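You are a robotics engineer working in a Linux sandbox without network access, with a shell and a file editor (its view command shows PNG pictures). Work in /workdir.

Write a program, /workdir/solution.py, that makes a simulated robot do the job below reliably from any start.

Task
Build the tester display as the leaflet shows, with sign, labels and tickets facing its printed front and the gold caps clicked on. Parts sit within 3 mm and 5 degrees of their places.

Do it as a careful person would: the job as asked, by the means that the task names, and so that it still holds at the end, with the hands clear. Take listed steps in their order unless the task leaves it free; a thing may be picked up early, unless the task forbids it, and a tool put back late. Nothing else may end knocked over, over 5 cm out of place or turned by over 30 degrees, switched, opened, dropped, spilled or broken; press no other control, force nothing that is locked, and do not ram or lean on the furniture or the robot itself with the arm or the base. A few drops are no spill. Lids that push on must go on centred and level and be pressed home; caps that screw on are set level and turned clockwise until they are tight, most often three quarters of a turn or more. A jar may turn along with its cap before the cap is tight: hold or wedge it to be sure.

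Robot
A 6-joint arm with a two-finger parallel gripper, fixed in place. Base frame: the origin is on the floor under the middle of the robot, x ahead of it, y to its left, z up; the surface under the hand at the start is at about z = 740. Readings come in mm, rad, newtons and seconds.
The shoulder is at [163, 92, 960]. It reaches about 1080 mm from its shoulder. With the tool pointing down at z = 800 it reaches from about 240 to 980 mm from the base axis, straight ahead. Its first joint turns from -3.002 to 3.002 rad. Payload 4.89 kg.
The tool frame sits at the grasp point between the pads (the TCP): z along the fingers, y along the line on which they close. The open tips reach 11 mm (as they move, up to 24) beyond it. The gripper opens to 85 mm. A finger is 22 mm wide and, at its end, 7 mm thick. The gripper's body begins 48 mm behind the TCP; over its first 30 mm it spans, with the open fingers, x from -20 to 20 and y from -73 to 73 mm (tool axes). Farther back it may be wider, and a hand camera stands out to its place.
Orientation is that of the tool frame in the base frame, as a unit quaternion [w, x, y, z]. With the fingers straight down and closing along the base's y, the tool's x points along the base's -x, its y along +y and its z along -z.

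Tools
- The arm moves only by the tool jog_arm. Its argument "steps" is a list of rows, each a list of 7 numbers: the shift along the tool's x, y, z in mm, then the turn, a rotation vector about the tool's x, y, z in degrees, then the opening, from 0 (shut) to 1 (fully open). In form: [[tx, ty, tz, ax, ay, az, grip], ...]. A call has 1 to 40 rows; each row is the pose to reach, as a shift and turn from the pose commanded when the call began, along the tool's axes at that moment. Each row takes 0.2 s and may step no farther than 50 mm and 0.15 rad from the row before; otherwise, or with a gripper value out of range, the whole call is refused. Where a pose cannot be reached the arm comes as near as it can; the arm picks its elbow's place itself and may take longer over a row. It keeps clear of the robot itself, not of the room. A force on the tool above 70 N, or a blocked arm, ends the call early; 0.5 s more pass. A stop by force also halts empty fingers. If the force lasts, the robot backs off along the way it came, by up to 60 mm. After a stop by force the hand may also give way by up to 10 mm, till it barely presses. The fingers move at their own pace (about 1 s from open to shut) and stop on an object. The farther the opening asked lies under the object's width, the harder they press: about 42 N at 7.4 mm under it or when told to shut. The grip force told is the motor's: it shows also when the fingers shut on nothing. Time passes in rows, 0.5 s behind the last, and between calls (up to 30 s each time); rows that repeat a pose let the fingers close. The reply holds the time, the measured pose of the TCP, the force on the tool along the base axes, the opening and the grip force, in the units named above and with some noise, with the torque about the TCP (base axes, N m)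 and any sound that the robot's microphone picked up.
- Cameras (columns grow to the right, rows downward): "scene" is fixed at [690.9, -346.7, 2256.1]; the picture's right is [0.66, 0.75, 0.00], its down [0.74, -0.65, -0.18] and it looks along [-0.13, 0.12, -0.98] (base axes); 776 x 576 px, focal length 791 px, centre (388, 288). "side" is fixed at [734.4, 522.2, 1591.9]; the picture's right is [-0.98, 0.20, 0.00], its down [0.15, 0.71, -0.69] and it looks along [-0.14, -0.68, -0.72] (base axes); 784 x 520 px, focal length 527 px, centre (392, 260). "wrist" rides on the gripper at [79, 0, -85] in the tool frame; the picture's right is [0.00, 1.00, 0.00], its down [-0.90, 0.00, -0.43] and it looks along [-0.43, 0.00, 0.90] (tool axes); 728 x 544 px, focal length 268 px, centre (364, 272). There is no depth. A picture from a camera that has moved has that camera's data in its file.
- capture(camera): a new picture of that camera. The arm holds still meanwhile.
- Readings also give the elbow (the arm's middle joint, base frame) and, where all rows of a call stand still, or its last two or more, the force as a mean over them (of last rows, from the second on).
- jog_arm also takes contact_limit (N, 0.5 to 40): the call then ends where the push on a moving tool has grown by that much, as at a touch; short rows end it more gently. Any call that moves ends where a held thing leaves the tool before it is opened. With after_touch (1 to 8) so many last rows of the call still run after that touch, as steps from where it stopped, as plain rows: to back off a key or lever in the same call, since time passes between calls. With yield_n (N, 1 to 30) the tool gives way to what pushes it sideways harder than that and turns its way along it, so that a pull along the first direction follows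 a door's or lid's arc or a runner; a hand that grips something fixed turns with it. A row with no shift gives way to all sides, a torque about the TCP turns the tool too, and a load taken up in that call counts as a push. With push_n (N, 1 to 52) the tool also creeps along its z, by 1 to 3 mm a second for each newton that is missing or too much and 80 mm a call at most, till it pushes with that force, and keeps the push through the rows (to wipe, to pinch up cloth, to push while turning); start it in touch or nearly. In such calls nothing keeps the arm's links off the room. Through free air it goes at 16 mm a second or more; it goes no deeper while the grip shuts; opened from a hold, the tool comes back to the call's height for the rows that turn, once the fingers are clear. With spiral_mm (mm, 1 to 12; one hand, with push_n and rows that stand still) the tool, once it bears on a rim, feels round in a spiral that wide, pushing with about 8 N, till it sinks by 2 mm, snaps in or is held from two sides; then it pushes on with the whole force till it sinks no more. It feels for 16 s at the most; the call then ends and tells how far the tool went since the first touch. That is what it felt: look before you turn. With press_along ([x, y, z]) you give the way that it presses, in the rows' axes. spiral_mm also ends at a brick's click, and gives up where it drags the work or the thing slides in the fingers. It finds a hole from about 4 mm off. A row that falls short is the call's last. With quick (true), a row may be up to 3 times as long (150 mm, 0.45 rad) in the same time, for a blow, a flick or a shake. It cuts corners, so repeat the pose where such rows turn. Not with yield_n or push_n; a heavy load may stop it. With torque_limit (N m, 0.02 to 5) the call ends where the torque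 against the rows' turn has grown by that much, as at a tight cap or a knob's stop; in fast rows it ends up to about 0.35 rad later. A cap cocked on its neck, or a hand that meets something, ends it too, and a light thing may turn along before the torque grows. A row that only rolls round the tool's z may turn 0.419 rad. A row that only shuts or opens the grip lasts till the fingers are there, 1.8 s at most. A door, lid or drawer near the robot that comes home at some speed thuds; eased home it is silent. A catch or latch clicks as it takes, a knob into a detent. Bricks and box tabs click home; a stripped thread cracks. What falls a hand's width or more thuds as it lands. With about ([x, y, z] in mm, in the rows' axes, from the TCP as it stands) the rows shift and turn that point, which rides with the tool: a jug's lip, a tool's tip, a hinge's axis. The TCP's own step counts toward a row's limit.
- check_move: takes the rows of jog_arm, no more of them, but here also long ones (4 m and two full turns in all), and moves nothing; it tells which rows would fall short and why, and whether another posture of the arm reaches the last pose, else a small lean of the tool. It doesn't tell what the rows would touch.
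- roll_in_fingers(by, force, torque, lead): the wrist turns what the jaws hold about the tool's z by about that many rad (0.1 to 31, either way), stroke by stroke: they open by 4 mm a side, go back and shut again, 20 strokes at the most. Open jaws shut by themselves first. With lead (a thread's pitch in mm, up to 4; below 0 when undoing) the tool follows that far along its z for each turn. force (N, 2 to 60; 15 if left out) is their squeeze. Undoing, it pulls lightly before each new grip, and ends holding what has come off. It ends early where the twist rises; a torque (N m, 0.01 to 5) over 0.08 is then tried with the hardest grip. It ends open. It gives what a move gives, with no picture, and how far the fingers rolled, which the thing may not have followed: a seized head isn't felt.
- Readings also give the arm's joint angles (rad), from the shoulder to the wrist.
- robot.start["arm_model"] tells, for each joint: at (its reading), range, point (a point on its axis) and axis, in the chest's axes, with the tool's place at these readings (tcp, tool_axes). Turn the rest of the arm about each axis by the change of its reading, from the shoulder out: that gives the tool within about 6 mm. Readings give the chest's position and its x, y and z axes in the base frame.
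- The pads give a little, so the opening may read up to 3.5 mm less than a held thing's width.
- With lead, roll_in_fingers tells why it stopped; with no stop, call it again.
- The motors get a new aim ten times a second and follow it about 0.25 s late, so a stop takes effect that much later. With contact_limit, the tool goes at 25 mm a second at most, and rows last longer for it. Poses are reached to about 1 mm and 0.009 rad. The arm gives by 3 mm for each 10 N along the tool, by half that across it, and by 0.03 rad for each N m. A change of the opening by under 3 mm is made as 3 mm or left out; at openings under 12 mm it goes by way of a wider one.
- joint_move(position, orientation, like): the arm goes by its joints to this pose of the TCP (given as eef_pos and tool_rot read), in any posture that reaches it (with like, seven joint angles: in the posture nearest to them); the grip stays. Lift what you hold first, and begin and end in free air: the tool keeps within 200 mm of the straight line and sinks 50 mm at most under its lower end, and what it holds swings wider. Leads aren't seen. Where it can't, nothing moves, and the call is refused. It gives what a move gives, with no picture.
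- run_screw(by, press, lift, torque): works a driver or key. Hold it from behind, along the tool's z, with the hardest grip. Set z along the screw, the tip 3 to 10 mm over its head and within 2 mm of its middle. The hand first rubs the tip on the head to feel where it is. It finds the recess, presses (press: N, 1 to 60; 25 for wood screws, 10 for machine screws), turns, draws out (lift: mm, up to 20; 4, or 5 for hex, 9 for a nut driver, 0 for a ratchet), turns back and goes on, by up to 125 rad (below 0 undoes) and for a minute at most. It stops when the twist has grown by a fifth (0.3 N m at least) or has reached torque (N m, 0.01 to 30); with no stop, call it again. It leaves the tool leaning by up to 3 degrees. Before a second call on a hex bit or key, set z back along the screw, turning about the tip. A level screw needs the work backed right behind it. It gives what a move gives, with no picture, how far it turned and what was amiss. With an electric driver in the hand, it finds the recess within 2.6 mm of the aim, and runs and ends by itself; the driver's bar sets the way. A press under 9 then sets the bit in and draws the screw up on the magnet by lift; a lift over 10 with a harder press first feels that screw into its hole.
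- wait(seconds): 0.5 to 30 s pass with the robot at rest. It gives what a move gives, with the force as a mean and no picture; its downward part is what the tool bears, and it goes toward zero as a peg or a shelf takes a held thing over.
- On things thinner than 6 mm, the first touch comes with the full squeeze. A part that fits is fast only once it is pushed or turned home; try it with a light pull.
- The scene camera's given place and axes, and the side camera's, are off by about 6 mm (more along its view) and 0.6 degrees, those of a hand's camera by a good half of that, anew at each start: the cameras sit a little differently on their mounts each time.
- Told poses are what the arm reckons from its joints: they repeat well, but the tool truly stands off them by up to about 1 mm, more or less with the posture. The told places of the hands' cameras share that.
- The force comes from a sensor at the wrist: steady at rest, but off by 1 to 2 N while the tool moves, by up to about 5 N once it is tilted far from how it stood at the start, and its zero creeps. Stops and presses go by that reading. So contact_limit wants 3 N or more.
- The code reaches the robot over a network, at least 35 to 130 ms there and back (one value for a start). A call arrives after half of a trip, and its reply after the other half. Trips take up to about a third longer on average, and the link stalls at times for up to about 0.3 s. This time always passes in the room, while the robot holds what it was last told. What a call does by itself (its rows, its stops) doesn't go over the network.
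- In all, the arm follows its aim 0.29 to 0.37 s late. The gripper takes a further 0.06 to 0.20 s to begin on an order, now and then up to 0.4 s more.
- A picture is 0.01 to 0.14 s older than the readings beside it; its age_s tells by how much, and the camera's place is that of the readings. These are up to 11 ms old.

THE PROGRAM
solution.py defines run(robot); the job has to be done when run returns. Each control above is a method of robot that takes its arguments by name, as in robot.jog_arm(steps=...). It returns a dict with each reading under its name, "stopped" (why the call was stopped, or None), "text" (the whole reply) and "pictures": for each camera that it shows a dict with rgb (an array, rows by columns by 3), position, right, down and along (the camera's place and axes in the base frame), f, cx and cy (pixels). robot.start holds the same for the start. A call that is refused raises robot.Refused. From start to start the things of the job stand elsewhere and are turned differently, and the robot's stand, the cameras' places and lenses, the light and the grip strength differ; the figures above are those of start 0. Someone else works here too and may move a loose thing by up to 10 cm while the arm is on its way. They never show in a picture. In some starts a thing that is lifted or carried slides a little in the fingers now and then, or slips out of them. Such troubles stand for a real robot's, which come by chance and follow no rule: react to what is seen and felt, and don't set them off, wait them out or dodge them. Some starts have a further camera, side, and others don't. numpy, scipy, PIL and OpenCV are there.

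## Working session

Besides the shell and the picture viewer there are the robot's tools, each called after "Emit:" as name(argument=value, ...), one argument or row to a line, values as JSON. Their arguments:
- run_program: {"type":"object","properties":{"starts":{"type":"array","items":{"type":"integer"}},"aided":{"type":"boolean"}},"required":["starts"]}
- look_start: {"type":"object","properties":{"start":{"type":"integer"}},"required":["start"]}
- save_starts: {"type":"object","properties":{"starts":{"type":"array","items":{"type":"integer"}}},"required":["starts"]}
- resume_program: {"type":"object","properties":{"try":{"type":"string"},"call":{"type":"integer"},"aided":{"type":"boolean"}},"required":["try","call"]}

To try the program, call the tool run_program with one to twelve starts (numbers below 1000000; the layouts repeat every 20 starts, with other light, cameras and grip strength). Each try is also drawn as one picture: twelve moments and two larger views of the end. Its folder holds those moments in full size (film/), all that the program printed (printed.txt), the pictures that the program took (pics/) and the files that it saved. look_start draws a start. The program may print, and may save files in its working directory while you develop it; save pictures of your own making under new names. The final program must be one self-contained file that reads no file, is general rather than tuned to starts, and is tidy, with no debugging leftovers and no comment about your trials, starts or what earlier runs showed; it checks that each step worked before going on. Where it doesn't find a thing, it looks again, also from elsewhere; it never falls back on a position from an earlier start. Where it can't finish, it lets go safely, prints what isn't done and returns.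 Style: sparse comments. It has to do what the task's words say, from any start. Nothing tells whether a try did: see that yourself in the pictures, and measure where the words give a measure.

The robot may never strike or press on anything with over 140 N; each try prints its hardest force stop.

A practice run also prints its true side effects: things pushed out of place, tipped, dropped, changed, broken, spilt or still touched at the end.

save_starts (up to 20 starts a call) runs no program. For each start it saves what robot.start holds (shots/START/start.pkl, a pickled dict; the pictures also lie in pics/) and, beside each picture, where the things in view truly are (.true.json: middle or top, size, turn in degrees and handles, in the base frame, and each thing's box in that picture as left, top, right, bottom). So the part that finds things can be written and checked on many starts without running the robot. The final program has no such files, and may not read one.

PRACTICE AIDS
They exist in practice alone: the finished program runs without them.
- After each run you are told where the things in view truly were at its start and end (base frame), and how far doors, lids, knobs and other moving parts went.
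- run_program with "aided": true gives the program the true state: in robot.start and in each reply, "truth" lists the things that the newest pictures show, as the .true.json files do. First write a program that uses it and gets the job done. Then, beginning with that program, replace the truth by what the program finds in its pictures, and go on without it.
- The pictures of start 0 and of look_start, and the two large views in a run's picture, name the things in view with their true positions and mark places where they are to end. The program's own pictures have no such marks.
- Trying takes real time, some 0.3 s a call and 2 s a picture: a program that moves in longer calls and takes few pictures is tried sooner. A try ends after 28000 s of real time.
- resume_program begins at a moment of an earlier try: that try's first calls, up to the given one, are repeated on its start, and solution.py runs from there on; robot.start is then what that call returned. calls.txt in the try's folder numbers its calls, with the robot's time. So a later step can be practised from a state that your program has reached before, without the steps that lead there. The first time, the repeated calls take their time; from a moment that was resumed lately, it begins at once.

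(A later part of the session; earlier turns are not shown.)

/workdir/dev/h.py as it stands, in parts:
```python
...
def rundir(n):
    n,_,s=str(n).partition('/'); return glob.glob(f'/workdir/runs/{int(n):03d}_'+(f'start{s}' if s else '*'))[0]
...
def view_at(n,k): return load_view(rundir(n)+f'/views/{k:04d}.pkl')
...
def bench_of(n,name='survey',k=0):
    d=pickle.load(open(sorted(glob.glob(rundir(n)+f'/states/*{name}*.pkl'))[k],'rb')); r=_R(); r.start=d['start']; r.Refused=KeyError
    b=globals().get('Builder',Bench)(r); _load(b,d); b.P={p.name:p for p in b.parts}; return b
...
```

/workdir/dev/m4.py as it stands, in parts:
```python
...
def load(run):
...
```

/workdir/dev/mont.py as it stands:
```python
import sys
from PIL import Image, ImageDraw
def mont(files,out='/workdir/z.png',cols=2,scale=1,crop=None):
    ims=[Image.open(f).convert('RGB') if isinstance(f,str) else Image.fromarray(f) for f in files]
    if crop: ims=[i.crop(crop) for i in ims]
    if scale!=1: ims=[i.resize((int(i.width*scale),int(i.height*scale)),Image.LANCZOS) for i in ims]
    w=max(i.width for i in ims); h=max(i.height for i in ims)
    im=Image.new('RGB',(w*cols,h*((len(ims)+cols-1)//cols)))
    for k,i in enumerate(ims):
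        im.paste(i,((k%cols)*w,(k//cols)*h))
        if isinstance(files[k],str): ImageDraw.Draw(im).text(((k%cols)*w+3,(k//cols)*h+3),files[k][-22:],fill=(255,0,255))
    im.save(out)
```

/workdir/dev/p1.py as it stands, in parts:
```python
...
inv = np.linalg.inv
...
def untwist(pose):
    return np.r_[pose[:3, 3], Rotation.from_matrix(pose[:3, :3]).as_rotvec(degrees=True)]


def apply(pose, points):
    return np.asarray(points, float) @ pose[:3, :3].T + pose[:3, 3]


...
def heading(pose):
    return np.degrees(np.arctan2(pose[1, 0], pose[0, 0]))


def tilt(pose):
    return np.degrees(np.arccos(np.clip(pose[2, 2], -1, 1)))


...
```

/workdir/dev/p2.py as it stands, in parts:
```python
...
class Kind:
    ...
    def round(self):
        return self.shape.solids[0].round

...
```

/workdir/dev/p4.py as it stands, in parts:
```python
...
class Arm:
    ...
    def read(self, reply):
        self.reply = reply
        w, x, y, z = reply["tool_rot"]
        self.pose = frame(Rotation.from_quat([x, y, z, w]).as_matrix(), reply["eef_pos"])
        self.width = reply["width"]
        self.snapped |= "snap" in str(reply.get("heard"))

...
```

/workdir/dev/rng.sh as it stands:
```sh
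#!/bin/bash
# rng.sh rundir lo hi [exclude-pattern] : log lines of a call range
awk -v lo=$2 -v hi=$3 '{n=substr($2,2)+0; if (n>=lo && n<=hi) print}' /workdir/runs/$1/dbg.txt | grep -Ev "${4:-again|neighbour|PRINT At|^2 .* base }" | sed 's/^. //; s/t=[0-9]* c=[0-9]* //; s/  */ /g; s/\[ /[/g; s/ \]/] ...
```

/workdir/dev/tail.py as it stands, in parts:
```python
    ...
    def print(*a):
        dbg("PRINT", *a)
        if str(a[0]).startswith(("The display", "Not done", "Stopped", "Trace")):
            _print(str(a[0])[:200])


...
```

```bash
cd /workdir; N=400 dev/rng.sh 021_start120 144 160 "travel|fit |likely" | cut -c1-190 | head -30;  N=400 dev/rng.sh 021_start120 184 470 "jog|travel|fit |likely" | cut -c1-100 | head -90
```

```text
#144 in hand [-1.71 0.28 0.8 -0.13 3.06 0.1] [0.49 0.43 0.43 0.41 0.05 0.05 0.82] 20.00
#144 base [0.35 0.35 0.6 0 0 0.06] 0.96
#144 plan right post width 20 slants 37.26 34.33 yaw -0.06 goal None [102. 139. 9. 0 0 -180.] 2.90
#145 jog 1 {} [-0.06 0.74 -0.02 0.07 -0.03 -0.09] [-0.40 -0.10 -1.20] 20.00 25.70 None 
#146 in hand [-0.02 0.03 0.02 -0.02 0.03 0.06] [0.97 0.91 0.93 0.91 0.36 0.17 0.60] 20.00
#146 base [-0.17 -0.37 0.01 0 0 0.03] 0.96
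#147 jog 1 {} [-0.3 0.57 -0.43 0.06 -0.1 -0.12] [-0.50 0.40 -0.60] 20.00 25.60 None 
#148 jog 4 {'contact_limit': 4} [-0.52 -0.84 0.13 0.05 -0.08 -0.09] [-0.10 -0.60 0.10] 20.00 26.10 None 
#149 jog 1 {} [-0.46 -0.7 0.05 0.06 -0.1 -0.12] [-0.40 -0.60 -0.10] 20.00 25.40 None 
#150 jog 1 {} [-0.6 0.11 -0.01 0.05 -0.08 -0.09] [-0.30 -0.60 -0.30] 20.00 26.10 None 
#151 jog 1 {} [0.52 0.2 -0.22 0.05 -0.08 -0.09] [0.00 -0.60 -0.60] 20.00 26.20 None 
#152 jog 1 {} [-0.06 0.36 -0.49 0.05 -0.08 -0.09] [0.40 -0.30 -0.40] 20.00 26.30 None 
#153 jog 10 {'contact_limit': 4} [-0.15 -0.35 -0.11 0.05 -0.08 -0.09] [-0.10 -0.50 0.80] 20.00 26.20 stopped in row 4: the force on the tool changed b
#153 descent [0.00 0.00] 16.48 [-0.10 -0.50 0.80] None
#154 jog 1 {} [-0.27 -0.57 0.2 0.05 -0.08 -0.09] [0.10 -0.50 -0.80] 20.00 26.00 None 
#155 jog 1 {} [-0.11 0.27 -0.33 0.06 -0.1 -0.12] [-0.10 -0.40 -0.70] 20.00 25.70 None 
#156 jog 10 {'contact_limit': 4} [0.06 0.2 0.04 0.09 0.02 -0.08] [-0.50 -0.30 0.20] 20.00 25.80 stopped in row 4: the force on the tool changed by as 
#156 descent [0.80 0.00] 18.11 [-0.50 -0.30 0.20] None
#157 jog 1 {} [0.18 0.48 0.12 0.05 -0.08 -0.09] [-0.40 -0.10 -0.70] 20.00 25.30 None 
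#158 jog 1 {} [-0.91 -0.25 -0.02 0.06 -0.1 -0.12] [0.10 -0.10 -0.80] 20.00 26.20 None 
#159 jog 1 {} [-0.07 -0.51 0.16 0.05 -0.08 -0.09] [-0.30 -0.40 -0.40] 20.00 25.50 None 
#160 jog 1 {} [0.25 -0.86 0.26 0.05 -0.08 -0.09] [-0.10 -0.40 -0.60] 20.00 26.00 None 
#184 in hand [-0.01 0.03 0.14 -0.02 -0.2 0.01] [1.00 0.88 0.93 0.92 0.37 0.17 0.79] 20.00
#184 base [0.42 0.27 0.19 0 0 -0.09] 0.96
#188 descent [0.00 0.00] 16.28 [0.00 0.00 1.10] None
#191 descent [0.80 0.00] 18.20 [0.00 -0.50 0.20] None
#197 descent [0.40 0.69] 17.60 [0.10 0.00 -0.20] None
#203 descent [-0.40 0.69] 18.10 [-0.30 -0.50 0.30] None
#206 descent [-0.80 0.00] 18.08 [-0.20 0.20 0.00] None
#212 descent [-0.40 -0.69] 18.01 [-0.50 -0.40 0.00] None
#215 descent [0.40 -0.69] 17.91 [0.00 -0.60 0.50] None
#218 descent [1.60 0.00] 17.90 [0.00 -0.60 0.40] None
#221 descent [1.29 0.94] 17.90 [-0.70 -0.40 0.10] None
#226 descent [0.49 1.52] 17.78 [-0.30 -0.50 -0.30] None
#230 descent [-0.49 1.52] 18.22 [-0.20 -0.40 0.00] None
#233 descent [-1.29 0.94] 17.88 [-0.20 -0.60 -0.10] None
#237 descent [-1.60 0.00] 18.27 [-0.50 -0.10 0.50] None
#240 descent [-1.29 -0.94] 18.04 [0.20 0.00 0.00] None
#245 descent [-0.49 -1.52] 17.90 [-0.30 0.00 0.10] None
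#251 descent [0.49 -1.52] 17.90 [-0.20 -0.30 0.40] None
#257 descent [1.29 -0.94] 18.00 [0.00 -0.20 0.30] None
#261 in hand [-0.01 0.02 0.32 -0.02 -0.59 0.08] [0.94 0.88 0.88 0.86 0.28 0.13 0.79] 20.00
#261 base [-0.06 -0.31 -0.12 0 0 0.01] 0.96
#268 descent [0.00 0.00] 16.29 [-0.60 -0.30 0.00] None
#271 descent [0.80 0.00] 17.79 [-0.60 -0.10 0.00] None
#277 descent [0.40 0.69] 18.10 [0.50 -0.30 -0.20] None
#280 descent [-0.40 0.69] 18.11 [-0.10 -0.20 0.20] None
#286 descent [-0.80 0.00] 17.88 [-0.10 -0.10 0.20] None
#289 descent [-0.40 -0.69] 18.14 [-0.10 -0.20 -0.20] None
#295 descent [0.40 -0.69] 17.70 [0.00 -0.30 0.60] None
#298 descent [1.60 0.00] 17.91 [-0.10 -0.80 0.00] None
#301 descent [1.29 0.94] 18.00 [0.10 -0.90 0.00] None
#306 descent [0.49 1.52] 17.97 [0.30 -0.60 -0.40] None
#310 descent [-0.49 1.52] 18.20 [0.00 -0.40 0.00] None
#314 descent [-1.29 0.94] 18.00 [0.10 -0.20 -0.20] None
#317 descent [-1.60 0.00] 18.09 [0.00 -0.70 0.50] None
#323 descent [-1.29 -0.94] 17.90 [0.10 0.00 0.20] None
#326 descent [-0.49 -1.52] 17.91 [-0.40 0.10 -0.40] None
#329 descent [0.49 -1.52] 18.00 [-0.40 -0.20 0.50] None
#335 descent [1.29 -0.94] 18.10 [-0.40 -0.70 -0.40] None
#338 descent [2.50 0.00] 18.01 [-0.10 -0.40 0.30] None
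#341 descent [2.17 1.25] 17.49 [-0.40 -0.50 0.00] None
#347 descent [1.25 2.17] 18.09 [0.00 -0.60 0.10] None
#350 descent [0.00 2.50] 17.66 [0.10 -0.10 0.00] None
#353 descent [-1.25 2.17] 18.25 [-0.10 -0.10 -0.10] None
#356 descent [-2.17 1.25] 18.40 [0.10 -0.20 -0.50] None
#360 descent [-2.50 0.00] 17.90 [-0.20 0.10 -0.50] None
#366 descent [-2.17 -1.25] 18.10 [-0.10 -0.10 0.80] None
#372 descent [-1.25 -2.17] 17.90 [0.20 -0.50 -0.10] None
#375 descent [-0.00 -2.50] 17.79 [-0.30 0.00 0.30] None
#378 descent [1.25 -2.17] 17.90 [0.50 0.10 -0.50] None
#384 descent [2.17 -1.25] 18.16 [0.00 -0.40 0.40] None
#386 TROUBLE the right post doesn't go in
#386 PRINT At the right post: the right post doesn't go in.
#387 plan right post width 20 slants 34.50 35.09 yaw 180.54 goal None [-340. 5. 3. 0 0 1.] 5.85
#390 in hand [-0.05 -0.06 0.36 0.02 -0.89 0.04] [0.52 0.50 0.50 0.50 0.09 -0.00 0.32] 20.00
#394 descent [0.00 0.00] 17.19 [0.30 -0.60 1.50] None
#397 descent [0.80 0.00] 18.09 [0.50 -0.80 1.60] None
#402 descent [0.40 0.69] 17.71 [0.70 -0.50 1.10] None
#405 descent [-0.40 0.69] 18.31 [0.30 -0.70 1.60] None
#410 descent [-0.80 0.00] 17.91 [0.20 -0.30 1.30] None
#414 descent [-0.40 -0.69] 17.90 [0.10 -1.10 1.10] None
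#418 descent [0.40 -0.69] 18.00 [-0.10 -0.50 1.10] None
#424 descent [1.60 0.00] 18.30 [-0.20 -0.70 1.20] None
#430 descent [1.29 0.94] 17.72 [0.20 -1.20 0.60] None
#435 descent [0.49 1.52] 17.78 [0.30 -1.10 1.50] None
#438 descent [-0.49 1.52] 17.90 [0.30 -0.50 1.50] None
#444 descent [-1.29 0.94] 18.15 [0.30 -1.50 0.80] None
#450 descent [-1.60 0.00] 18.06 [0.30 -0.80 0.90] None
#453 descent [-1.29 -0.94] 18.19 [0.30 -0.70 0.90] None
#459 descent [-0.49 -1.52] 17.90 [0.50 -0.90 0.70] None
#462 descent [0.49 -1.52] 18.04 [0.40 -1.00 0.80] None
#465 descent [1.29 -0.94] 17.75 [0.60 -0.80 0.50] None
#467 plan right post width 20 slants 34.81 35.98 yaw 179.77 goal None [-160. -100. 0 0 0 0.] 9.06
#469 in hand [-0.21 -0.05 0.29 0.03 -1.25 -0.08] [0.50 0.43 0.43 0.42 0.05 0.14 0.34] 20.00
```

```bash
cd /workdir; cat dev/p4.py; cat dev/show.py
```

```text
# ---------------------------------------------------------------- the arm

FULL_OPENING = 85.0
# The elbow's stretch (1 is straight), the first and the last joint's angles, and balls round the wrist.
Posture = collections.namedtuple("Posture", "stretch swing roll balls")


def tip_reach(opening):
    """How far the finger tips stand beyond the TCP."""
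    return 24.3 - 0.94 * (57.15 - np.sqrt(57.15 ** 2 - (opening / 2 - 4.9) ** 2))


def finger_solids(opening):
    inner, tip = opening / 2, tip_reach(opening)
    solids = [Solid((-20, -42, -100), (20, 42, -48))]
    for s in (-1, 1):
        solids += [Solid((-11, s * inner, tip - 38), (11, s * (inner + 7), tip)),
                   Solid((-8, s * inner, tip - 42), (8, s * (inner + 13), tip - 6)),
                   Solid((-14, s * inner, -45), (14, s * (inner + 30), tip - 41)),
                   Solid((-20, s * inner / 2, -60), (20, s * (inner + 8), -36)),
                   Solid((-14, s * 30, -84), (14, s * (62 + opening / 8), tip - 62))]
    return solids


@functools.lru_cache(None)
def hand_points(opening):
    solids = finger_solids(opening) + [Solid((-55, -15, -120), (-32, 15, -83)),
                                       Solid((35, -15, -125), (97, 15, -83))]
    return np.vstack([s.surface(7) for s in solids] + [drum(38, -200, -100).surface(12)])


def yaw_and_swing(tool):
    """A tool's turn about the vertical, and its lean as a rotation vector after that turn."""
    down = tool[:3, :3] @ pointing_down()[:3, :3].T
    _, _, z, w = Rotation.from_matrix(down).as_quat()
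    yaw = np.degrees(2 * np.arctan2(z, w))
    return yaw, untwist(turn(z=-yaw) @ frame(down))[3:]


def between(a, b, step, angle_step, spins=0):
    """Tool poses from a to b that start and end gently, with so many full turns added to the yaw."""
    (yaw, swing), (last_yaw, last_swing) = yaw_and_swing(a), yaw_and_swing(b)
    turning, leaning, way = wrap(last_yaw - yaw) + 360 * spins, last_swing - swing, b[:3, 3] - a[:3, 3]
    count = int(np.ceil(1.6 * max(norm(way) / step, (abs(turning) + norm(leaning)) / angle_step) + 1e-3))
    return [standing(a[:3, 3] + t * way, yaw + t * turning) @ turn(*swing + t * leaning) @ pointing_down()
            for t in (1 - np.cos(np.pi * np.arange(1, count + 1) / count)) / 2]


def way_out(tool):
    """Upward, but not against either finger."""
    return unit(UP - tool[:3, 1] * tool[2, 1])


class Arm:
    """Moves the tool, keeps track of the commanded pose, and knows what the arm reaches."""

    def __init__(self, robot):
        self.robot, self.snapped, self.barred = robot, False, []
        self.read(robot.start)
        self.aim, self.opening = self.pose, FULL_OPENING
        model = robot.start["arm_model"]
        point, axis, tcp = np.array(model["point"]), np.array(model["axis"]), np.array(model["tcp"])
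        self.shoulder = point[0] + robot.start["chest position"]
        self.upper = norm(np.cross(point[3] - point[1], axis[1]))
        self.fore = norm(np.cross(point[4] - point[3], axis[1]))
        self.length = (tcp - point[5]) @ axis[6]
        self.wrist = abs((tcp - point[4]) @ axis[5])
        self.offset = (tcp - self.length * axis[6] - point[0]) @ axis[1]
        self.roll_limit = np.degrees(model["range"][6][1]) - 10

    def read(self, reply):
        self.reply = reply
        w, x, y, z = reply["tool_rot"]
        self.pose = frame(Rotation.from_quat([x, y, z, w]).as_matrix(), reply["eef_pos"])
        self.width = reply["width"]
        self.snapped |= "snap" in str(reply.get("heard"))

    def posture(self, pose):
        along = pose[:3, 2]
        centre = pose[:3, 3] - self.length * along
        out = centre - self.shoulder
        swing = np.arctan2(out[1], out[0]) - np.arcsin(min(1, self.offset / norm(out[:2])))
        side = np.array([-np.sin(swing), np.cos(swing), 0])
        back = unit(np.cross(side, along))
        roll = np.degrees(np.arctan2(np.cross(back, pose[:3, 0]) @ along, back @ pose[:3, 0]))
        joint = centre + self.wrist * back
        span = joint - self.offset * side - self.shoulder
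        cosine = (norm(span) ** 2 + self.fore ** 2 - self.upper ** 2) / (2 * norm(span) * self.fore)
        elbow = turn(*side * np.degrees(np.arccos(min(1, cosine))))[:3, :3] @ -unit(span)
        end = joint - self.offset * side
        balls = [centre - 20 * along, centre + 50 * back, joint + 20 * back, (joint + end) / 2, end,
                 end - 20 * side, end + 70 * elbow, end + 140 * elbow]
        return Posture(norm(span) / (self.upper + self.fore), np.degrees(swing), roll, np.array(balls))

    def reaches(self, pose, slack=0.0):
        stretch, swing, roll, balls = self.posture(pose)
        return (0.24 - slack < stretch < 0.992 + slack / 3 and abs(roll) < self.roll_limit + 400 * slack
                and swing > -103 - 200 * slack and all(slack or norm(balls[2] - ball) > 50 for ball in self.barred))

    def sweep(self, a, b, step=44.0, angle_step=7.5):
        """Poses from a to b, turning the way that the last joint allows."""
        short = between(a, b, step, angle_step)
        rolls = np.array([self.posture(pose).roll for pose in [a] + short])
        spins = int(np.round((np.unwrap(rolls, period=360)[-1] - rolls[-1]) / 360))
        return between(a, b, step, angle_step, spins) if spins else short

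    def jog(self, poses, **options):
        """One call. Returns why it stopped, or None."""
        start = self.aim
        rows = [[*map(float, untwist(inv(start) @ pose)), self.opening / FULL_OPENING] for pose in poses]
        try:
            self.read(self.robot.jog_arm(steps=rows, **options))
        except self.robot.Refused as refusal:
            raise Trouble(f"a move was refused ({refusal})") from refusal
        stopped = self.reply["stopped"]
        way = unit(poses[-1][:3, 3] - start[:3, 3])
        if stopped and "row's line" in stopped and np.allclose(start[:3, :3], poses[-1][:3, :3]):
            self.aim = shift(*way * (way @ (self.pose[:3, 3] - start[:3, 3]))) @ start
        elif stopped:
            self.aim = self.pose
        else:
            self.aim = poses[-1]
        dbg("  jog", len(rows), options, untwist(inv(self.aim) @ self.pose), self.reply["force"], self.width, self.reply["grip_force"], stopped and stopped[:90], self.reply.get("heard", ""), level=2)  #dbg
        return stopped

    def follow(self, poses):
        """Goes through poses in free air."""
        while poses:
            count = 1
            while count < min(len(poses), 40) and norm(untwist(inv(self.aim) @ poses[count])[3:]) < 170:
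                count += 1
            stopped = self.jog(poses[:count])
            if stopped:
                raise Trouble(f"a move stopped ({stopped})")
            short = untwist(inv(self.aim) @ self.pose)
            if norm(short[:3]) > 12 or norm(short[3:]) > 6:
                self.aim = self.pose
                self.barred.append(self.posture(poses[-1]).balls[2])
                raise NoWay("a move fell short")
            poses = poses[count:]
        error = untwist(inv(self.aim) @ self.pose)
        self.aim = self.aim @ twist(error * np.where(np.abs(error) > (1, 1, 1, 0.5, 0.5, 0.5), 1, 0.25))

    def glide(self, pose, step=25.0):
        self.follow(self.sweep(self.aim, pose, step))

    def settle(self, pose, tolerance=0.45):
        """Goes to a pose close by and trims what the joints' friction leaves."""
        self.glide(pose)
        for _ in range(3):
            error = (pose[:3, 3] - self.pose[:3, 3]) * (1, 1, 0)
            if norm(error) < tolerance:
                break
            self.jog([shift(*0.7 * error) @ self.aim])

    def advance(self, way, limit, step=5.0):
        """Shifts by way until the force has grown by limit. Tells whether it did."""
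        count = int(np.clip(np.ceil(norm(way) / step), 1, 40))
        stopped = self.jog([shift(*way * (i + 1) / count) @ self.aim for i in range(count)],
                           contact_limit=limit)
        if stopped and "force" not in stopped:
            raise Trouble(f"a move stopped ({stopped})")
        return bool(stopped)

    def press(self, force, way=np.zeros(3)):
        """Pushes down with a force while it shifts by way, and comes up again."""
        self.jog([shift(*way * i / 12) @ self.aim for i in range(1, 13)], push_n=force,
                 press_along=[float(-c) for c in self.aim[2, :3]])
        self.jog(between(self.aim, raised(self.aim, 20 + 0.6 * force), 15, 5))
        self.aim = self.pose

    def grip(self, opening):
        self.opening = float(np.clip(opening, 0, FULL_OPENING))
        self.jog([self.aim])

    def holds(self):
        self.jog([self.aim] * 4)
        return self.width > 1.2 and self.reply["grip_force"] > 2.5


"""show.py run/start n n n ... [name=part] : montage of saved views (nearest at or before n), with the truth of a part"""
exec(open('dev/h.py').read())
r=sys.argv[1]; A=[a for a in sys.argv[2:] if a.isdigit()]; names=[a for a in sys.argv[2:] if not a.isdigit()]
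N=sorted(int(os.path.basename(f)[:4]) for f in glob.glob(rundir(r)+'/views/*.pkl')); ims=[]
b=bench_of(r,'before_left_post'); W=int(os.environ.get('W',480)); C=int(os.environ.get('C',3))
for a in A:
    n=max(k for k in N if k<=int(a)); v=view_at(r,n); im=cv2.resize(u8(v),(W,W*3//4),interpolation=cv2.INTER_AREA)
    cv2.putText(im,str(n),(5,20),0,0.7,(255,0,0),2); ims.append(im)
    f=rundir(r)+f'/truth/{n:04d}.pkl'
    for t in pickle.load(open(f,'rb')) if os.path.exists(f) else []:
        if any(x in t['name'] for x in names): print(n,t['name'],'mat',apply(inv(b.mat),t['centre']).round(1),'yaw',round(wrap(t['yaw']-heading(b.mat))),'tilt',t['tilt'],'tcp',apply(inv(b.mat),v.tool[:3,3]).round())
ims+=[ims[0]*0]*(-len(ims)%C)
cv2.imwrite('/tmp/a.png',np.vstack([np.hstack(ims[i:i+C]) for i in range(0,len(ims),C)])[...,::-1])
```

```bash
cd /workdir; ls runs/021_start120/states | head -30; cat > /tmp/t.py <<'E'
exec(open('dev/h.py').read())
r='21/120'
for st in sorted(os.listdir(rundir(r)+'/states')):
    if 'inspected' in st and 'post' in st:
        b=bench_of(r,st[:-4]); n=int(st[:4]); v=view_at(r,n)
        p=b.held; pose=v.tool@b.hold
        print(st, 'est centre',apply(pose,(0,0,109.5)).round(2),'yaw',round(heading(pose),2),'tilt',round(tilt(pose),2), 'foot in base',apply(inv(b.base),pose[:3,3]).round(2), 'axis in base',(inv(b.base)@pose)[:3,2].round(3))
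        print('   base',untwist(b.base).round(2))
        for t in pickle.load(open(rundir(r)+f'/truth/{n:04d}.pkl','rb')):
            if 'post' in t['name']: print('   ',{k:v for k,v in t.items() if k not in('box','size','name')})
E
python3 /tmp/t.py; python3 dev/show.py 21/120 137 144 146 184 261 390
```

```text
0031_before_left_post.pkl
0048_inspected_left_post.pkl
0058_before_left_post.pkl
0066_before_right_post.pkl
0105_searched_right_post.pkl
0106_before_right_post.pkl
0133_searched_right_post.pkl
0134_before_right_post.pkl
0146_inspected_right_post.pkl
0184_inspected_right_post.pkl
0261_inspected_right_post.pkl
0499_searched_right_post.pkl
0510_searched_right_post.pkl
0521_searched_left_cap.pkl
0522_before_right_post.pkl
0539_inspected_right_post.pkl
0549_before_right_post.pkl
0557_before_sign.pkl
0589_searched_sign.pkl
0600_searched_sign.pkl
0611_searched_sign.pkl
0635_searched_sign.pkl
0646_searched_sign.pkl
0647_before_sign.pkl
0673_searched_sign.pkl
0684_searched_sign.pkl
0695_searched_sign.pkl
0717_searched_sign.pkl
0728_searched_sign.pkl
0739_searched_sign.pkl
0048_inspected_left_post.pkl est centre [ 744.75 -220.51  902.4 ] yaw -135.01 tilt 0.21 foot in base [-109.27   71.74   18.23] axis in base [ 0. -0.  1.]
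   base [ 616.99 -246.47  774.67   -0.      0.   -135.15]
    {'centre': [744.0, -220.0, 904.0], 'yaw': -135.0, 'tilt': 0, 'foot_top_z': [794.0, 1013.0]}
    {'centre': [811.0, 33.0, 862.0], 'yaw': -135.0, 'tilt': 0, 'foot_top_z': [753.0, 972.0]}
0146_inspected_right_post.pkl est centre [ 591.22 -372.36  902.91] yaw 45.05 tilt 0.01 foot in base [106.91  71.11  18.17] axis in base [-0. -0.  1.]
   base [ 616.67 -246.53  775.24    0.      0.   -135.05]
    {'centre': [743.0, -221.0, 866.0], 'yaw': -135.0, 'tilt': 0, 'foot_top_z': [757.0, 976.0]}
    {'centre': [596.0, -376.0, 904.0], 'yaw': 45.0, 'tilt': 3, 'foot_top_z': [794.0, 1014.0]}
0184_inspected_right_post.pkl est centre [ 590.9  -373.11  903.31] yaw 45.06 tilt 0.09 foot in base [107.26  71.14  18.38] axis in base [-0.  0.  1.]
   base [ 616.57 -247.02  775.43    0.      0.   -135.14]
    {'centre': [743.0, -221.0, 866.0], 'yaw': -135.0, 'tilt': 0, 'foot_top_z': [757.0, 976.0]}
    {'centre': [595.0, -377.0, 904.0], 'yaw': 45.0, 'tilt': 3, 'foot_top_z': [795.0, 1014.0]}
0261_inspected_right_post.pkl est centre [ 591.08 -373.35  903.67] yaw 44.94 tilt 0.65 foot in base [106.7   72.98  18.86] axis in base [ 0.01 -0.01  1.  ]
   base [ 616.39 -246.76  775.32    0.      0.   -135.13]
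    {'centre': [744.0, -221.0, 866.0], 'yaw': -135.0, 'tilt': 0, 'foot_top_z': [757.0, 976.0]}
    {'centre': [595.0, -377.0, 905.0], 'yaw': 45.0, 'tilt': 4, 'foot_top_z': [795.0, 1015.0]}
0539_inspected_right_post.pkl est centre [ 592.55 -371.96  902.79] yaw 45.0 tilt 0.28 foot in base [105.49  72.18  18.5 ] axis in base [ 0. -0.  1.]
   base [ 616.89 -246.37  774.79    0.      0.   -135.11]
    {'centre': [744.0, -221.0, 866.0], 'yaw': -135.0, 'tilt': 0, 'foot_top_z': [757.0, 976.0]}
    {'centre': [593.0, -372.0, 904.0], 'yaw': 45.0, 'tilt': 0, 'foot_top_z': [794.0, 1014.0]}
```

View /tmp/a.png

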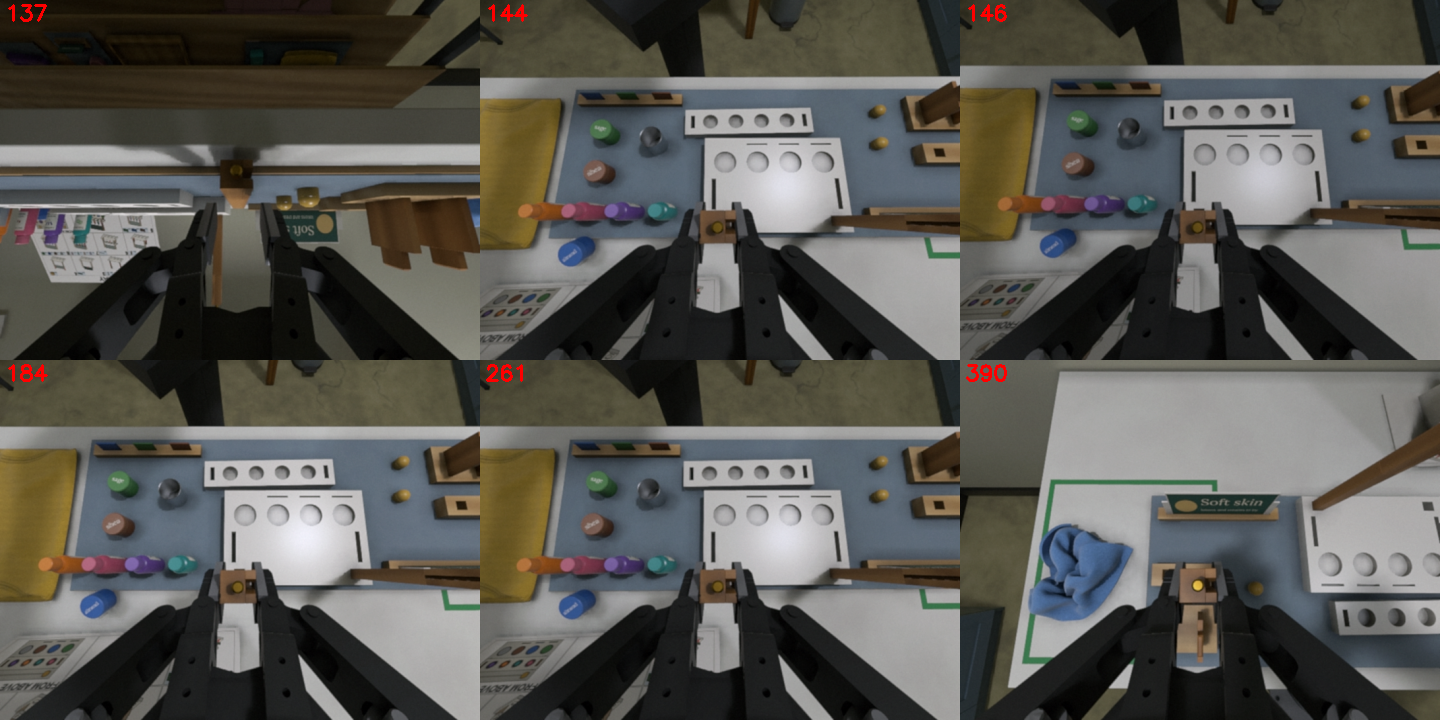

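```bash
cd /workdir; N=400 dev/rng.sh 021_start120 0 31 "jog|travel|fit |likely" | grep -i sign; N=400 dev/rng.sh 021_start120 556 590 "jog|travel|likely" | cut -c1-150 | head -50; python3 dev/show.py 21/120 560 563 581 583 585 589 sign
```

```text
#20 located sign [-305.98 125.3 3.07 -2.21 0 -0.11] 0.65
#20 marks sign 0.00 0.00
#30 marks sign 0.00 0.00
 if self.seat_sign(part, target) if part.kind is SIGN else self.seat(target, part.depth, offsets):
#556 base [-0.39 0.12 0.22 0 0 0.05] 0.93
#556 marks right post 1.18 -0.11
#556 SEEN right post [-0.4 -0.04 -1.1 0.08 0 -0.17] 0.90 3
#557 plan sign width 3 slants 1.69 0.00 yaw -89.98 goal 0 [-6. 139. 158. 0 0 0.] 1.12
#563 hover [0.55 3.86 0.81 0 -0.03 1.05] 0.62
#563 TROUBLE the sign isn't where it was
#563 PRINT At the sign: the sign isn't where it was.
#579 base [0.45 -0.06 -0.42 0 0. -0.09] 0.95
#579 again left cap 0.73
#579 again right cap 0.67
#579 again left support 0.87
#579 again right support 0.83
#579 again shelf 0.99
#579 again pink tester 0.89
#579 again teal tester 0.92
#579 again orange tester 0.88
#579 again purple tester 0.89
#579 again green pot 0.78
#579 again blue pot 0.86
#579 again brown pot 0.80
#579 again steel cup 0.60
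#579 again green ticket 0.78
#579 again blue ticket 0.71
#579 again brown ticket 0.76
#579 located sign [-306.23 125.52 3.07 -4.86 0 -0.19] 0.61
#579 marks sign 0.00 0.00
#579 blobs [[1.10 [-312. 182. 18.]] [0.04 [-441. -156. 26.]] [0.04 [-421. 158. 40.]] [0.03 [-395. 124. 32.]]]
#589 fit 6.23 0.80 -0.01 0.80 -6.54
#589 fit 6.39 0.66 -0.45 0.43 -6.38
#589 fit 174.12 0.66 -0.13 0.59 -6.67
#589 fit 174.78 0.44 -0.49 0.19 -8.20
#589 searched sign [-305.56 128.82 47.77] 6.23 0.39
#589 marks sign 0.00 0.00
556 header sign mat [-306.   128.8   48.5] yaw 0 tilt 6 tcp [142. 101. 261.]
563 header sign mat [-306.   128.8   48.5] yaw 0 tilt 6 tcp [-307.  129.  127.]
581 header sign mat [-306.   128.8   48.5] yaw 0 tilt 6 tcp [-303.   62.  215.]
583 header sign mat [-306.   128.8   48.5] yaw 0 tilt 6 tcp [-307.   72.  214.]
585 header sign mat [-306.   128.8   48.5] yaw 0 tilt 6 tcp [-277.  153.  211.]
589 header sign mat [-306.   128.8   48.5] yaw 0 tilt 6 tcp [-279.  131.  221.]
```

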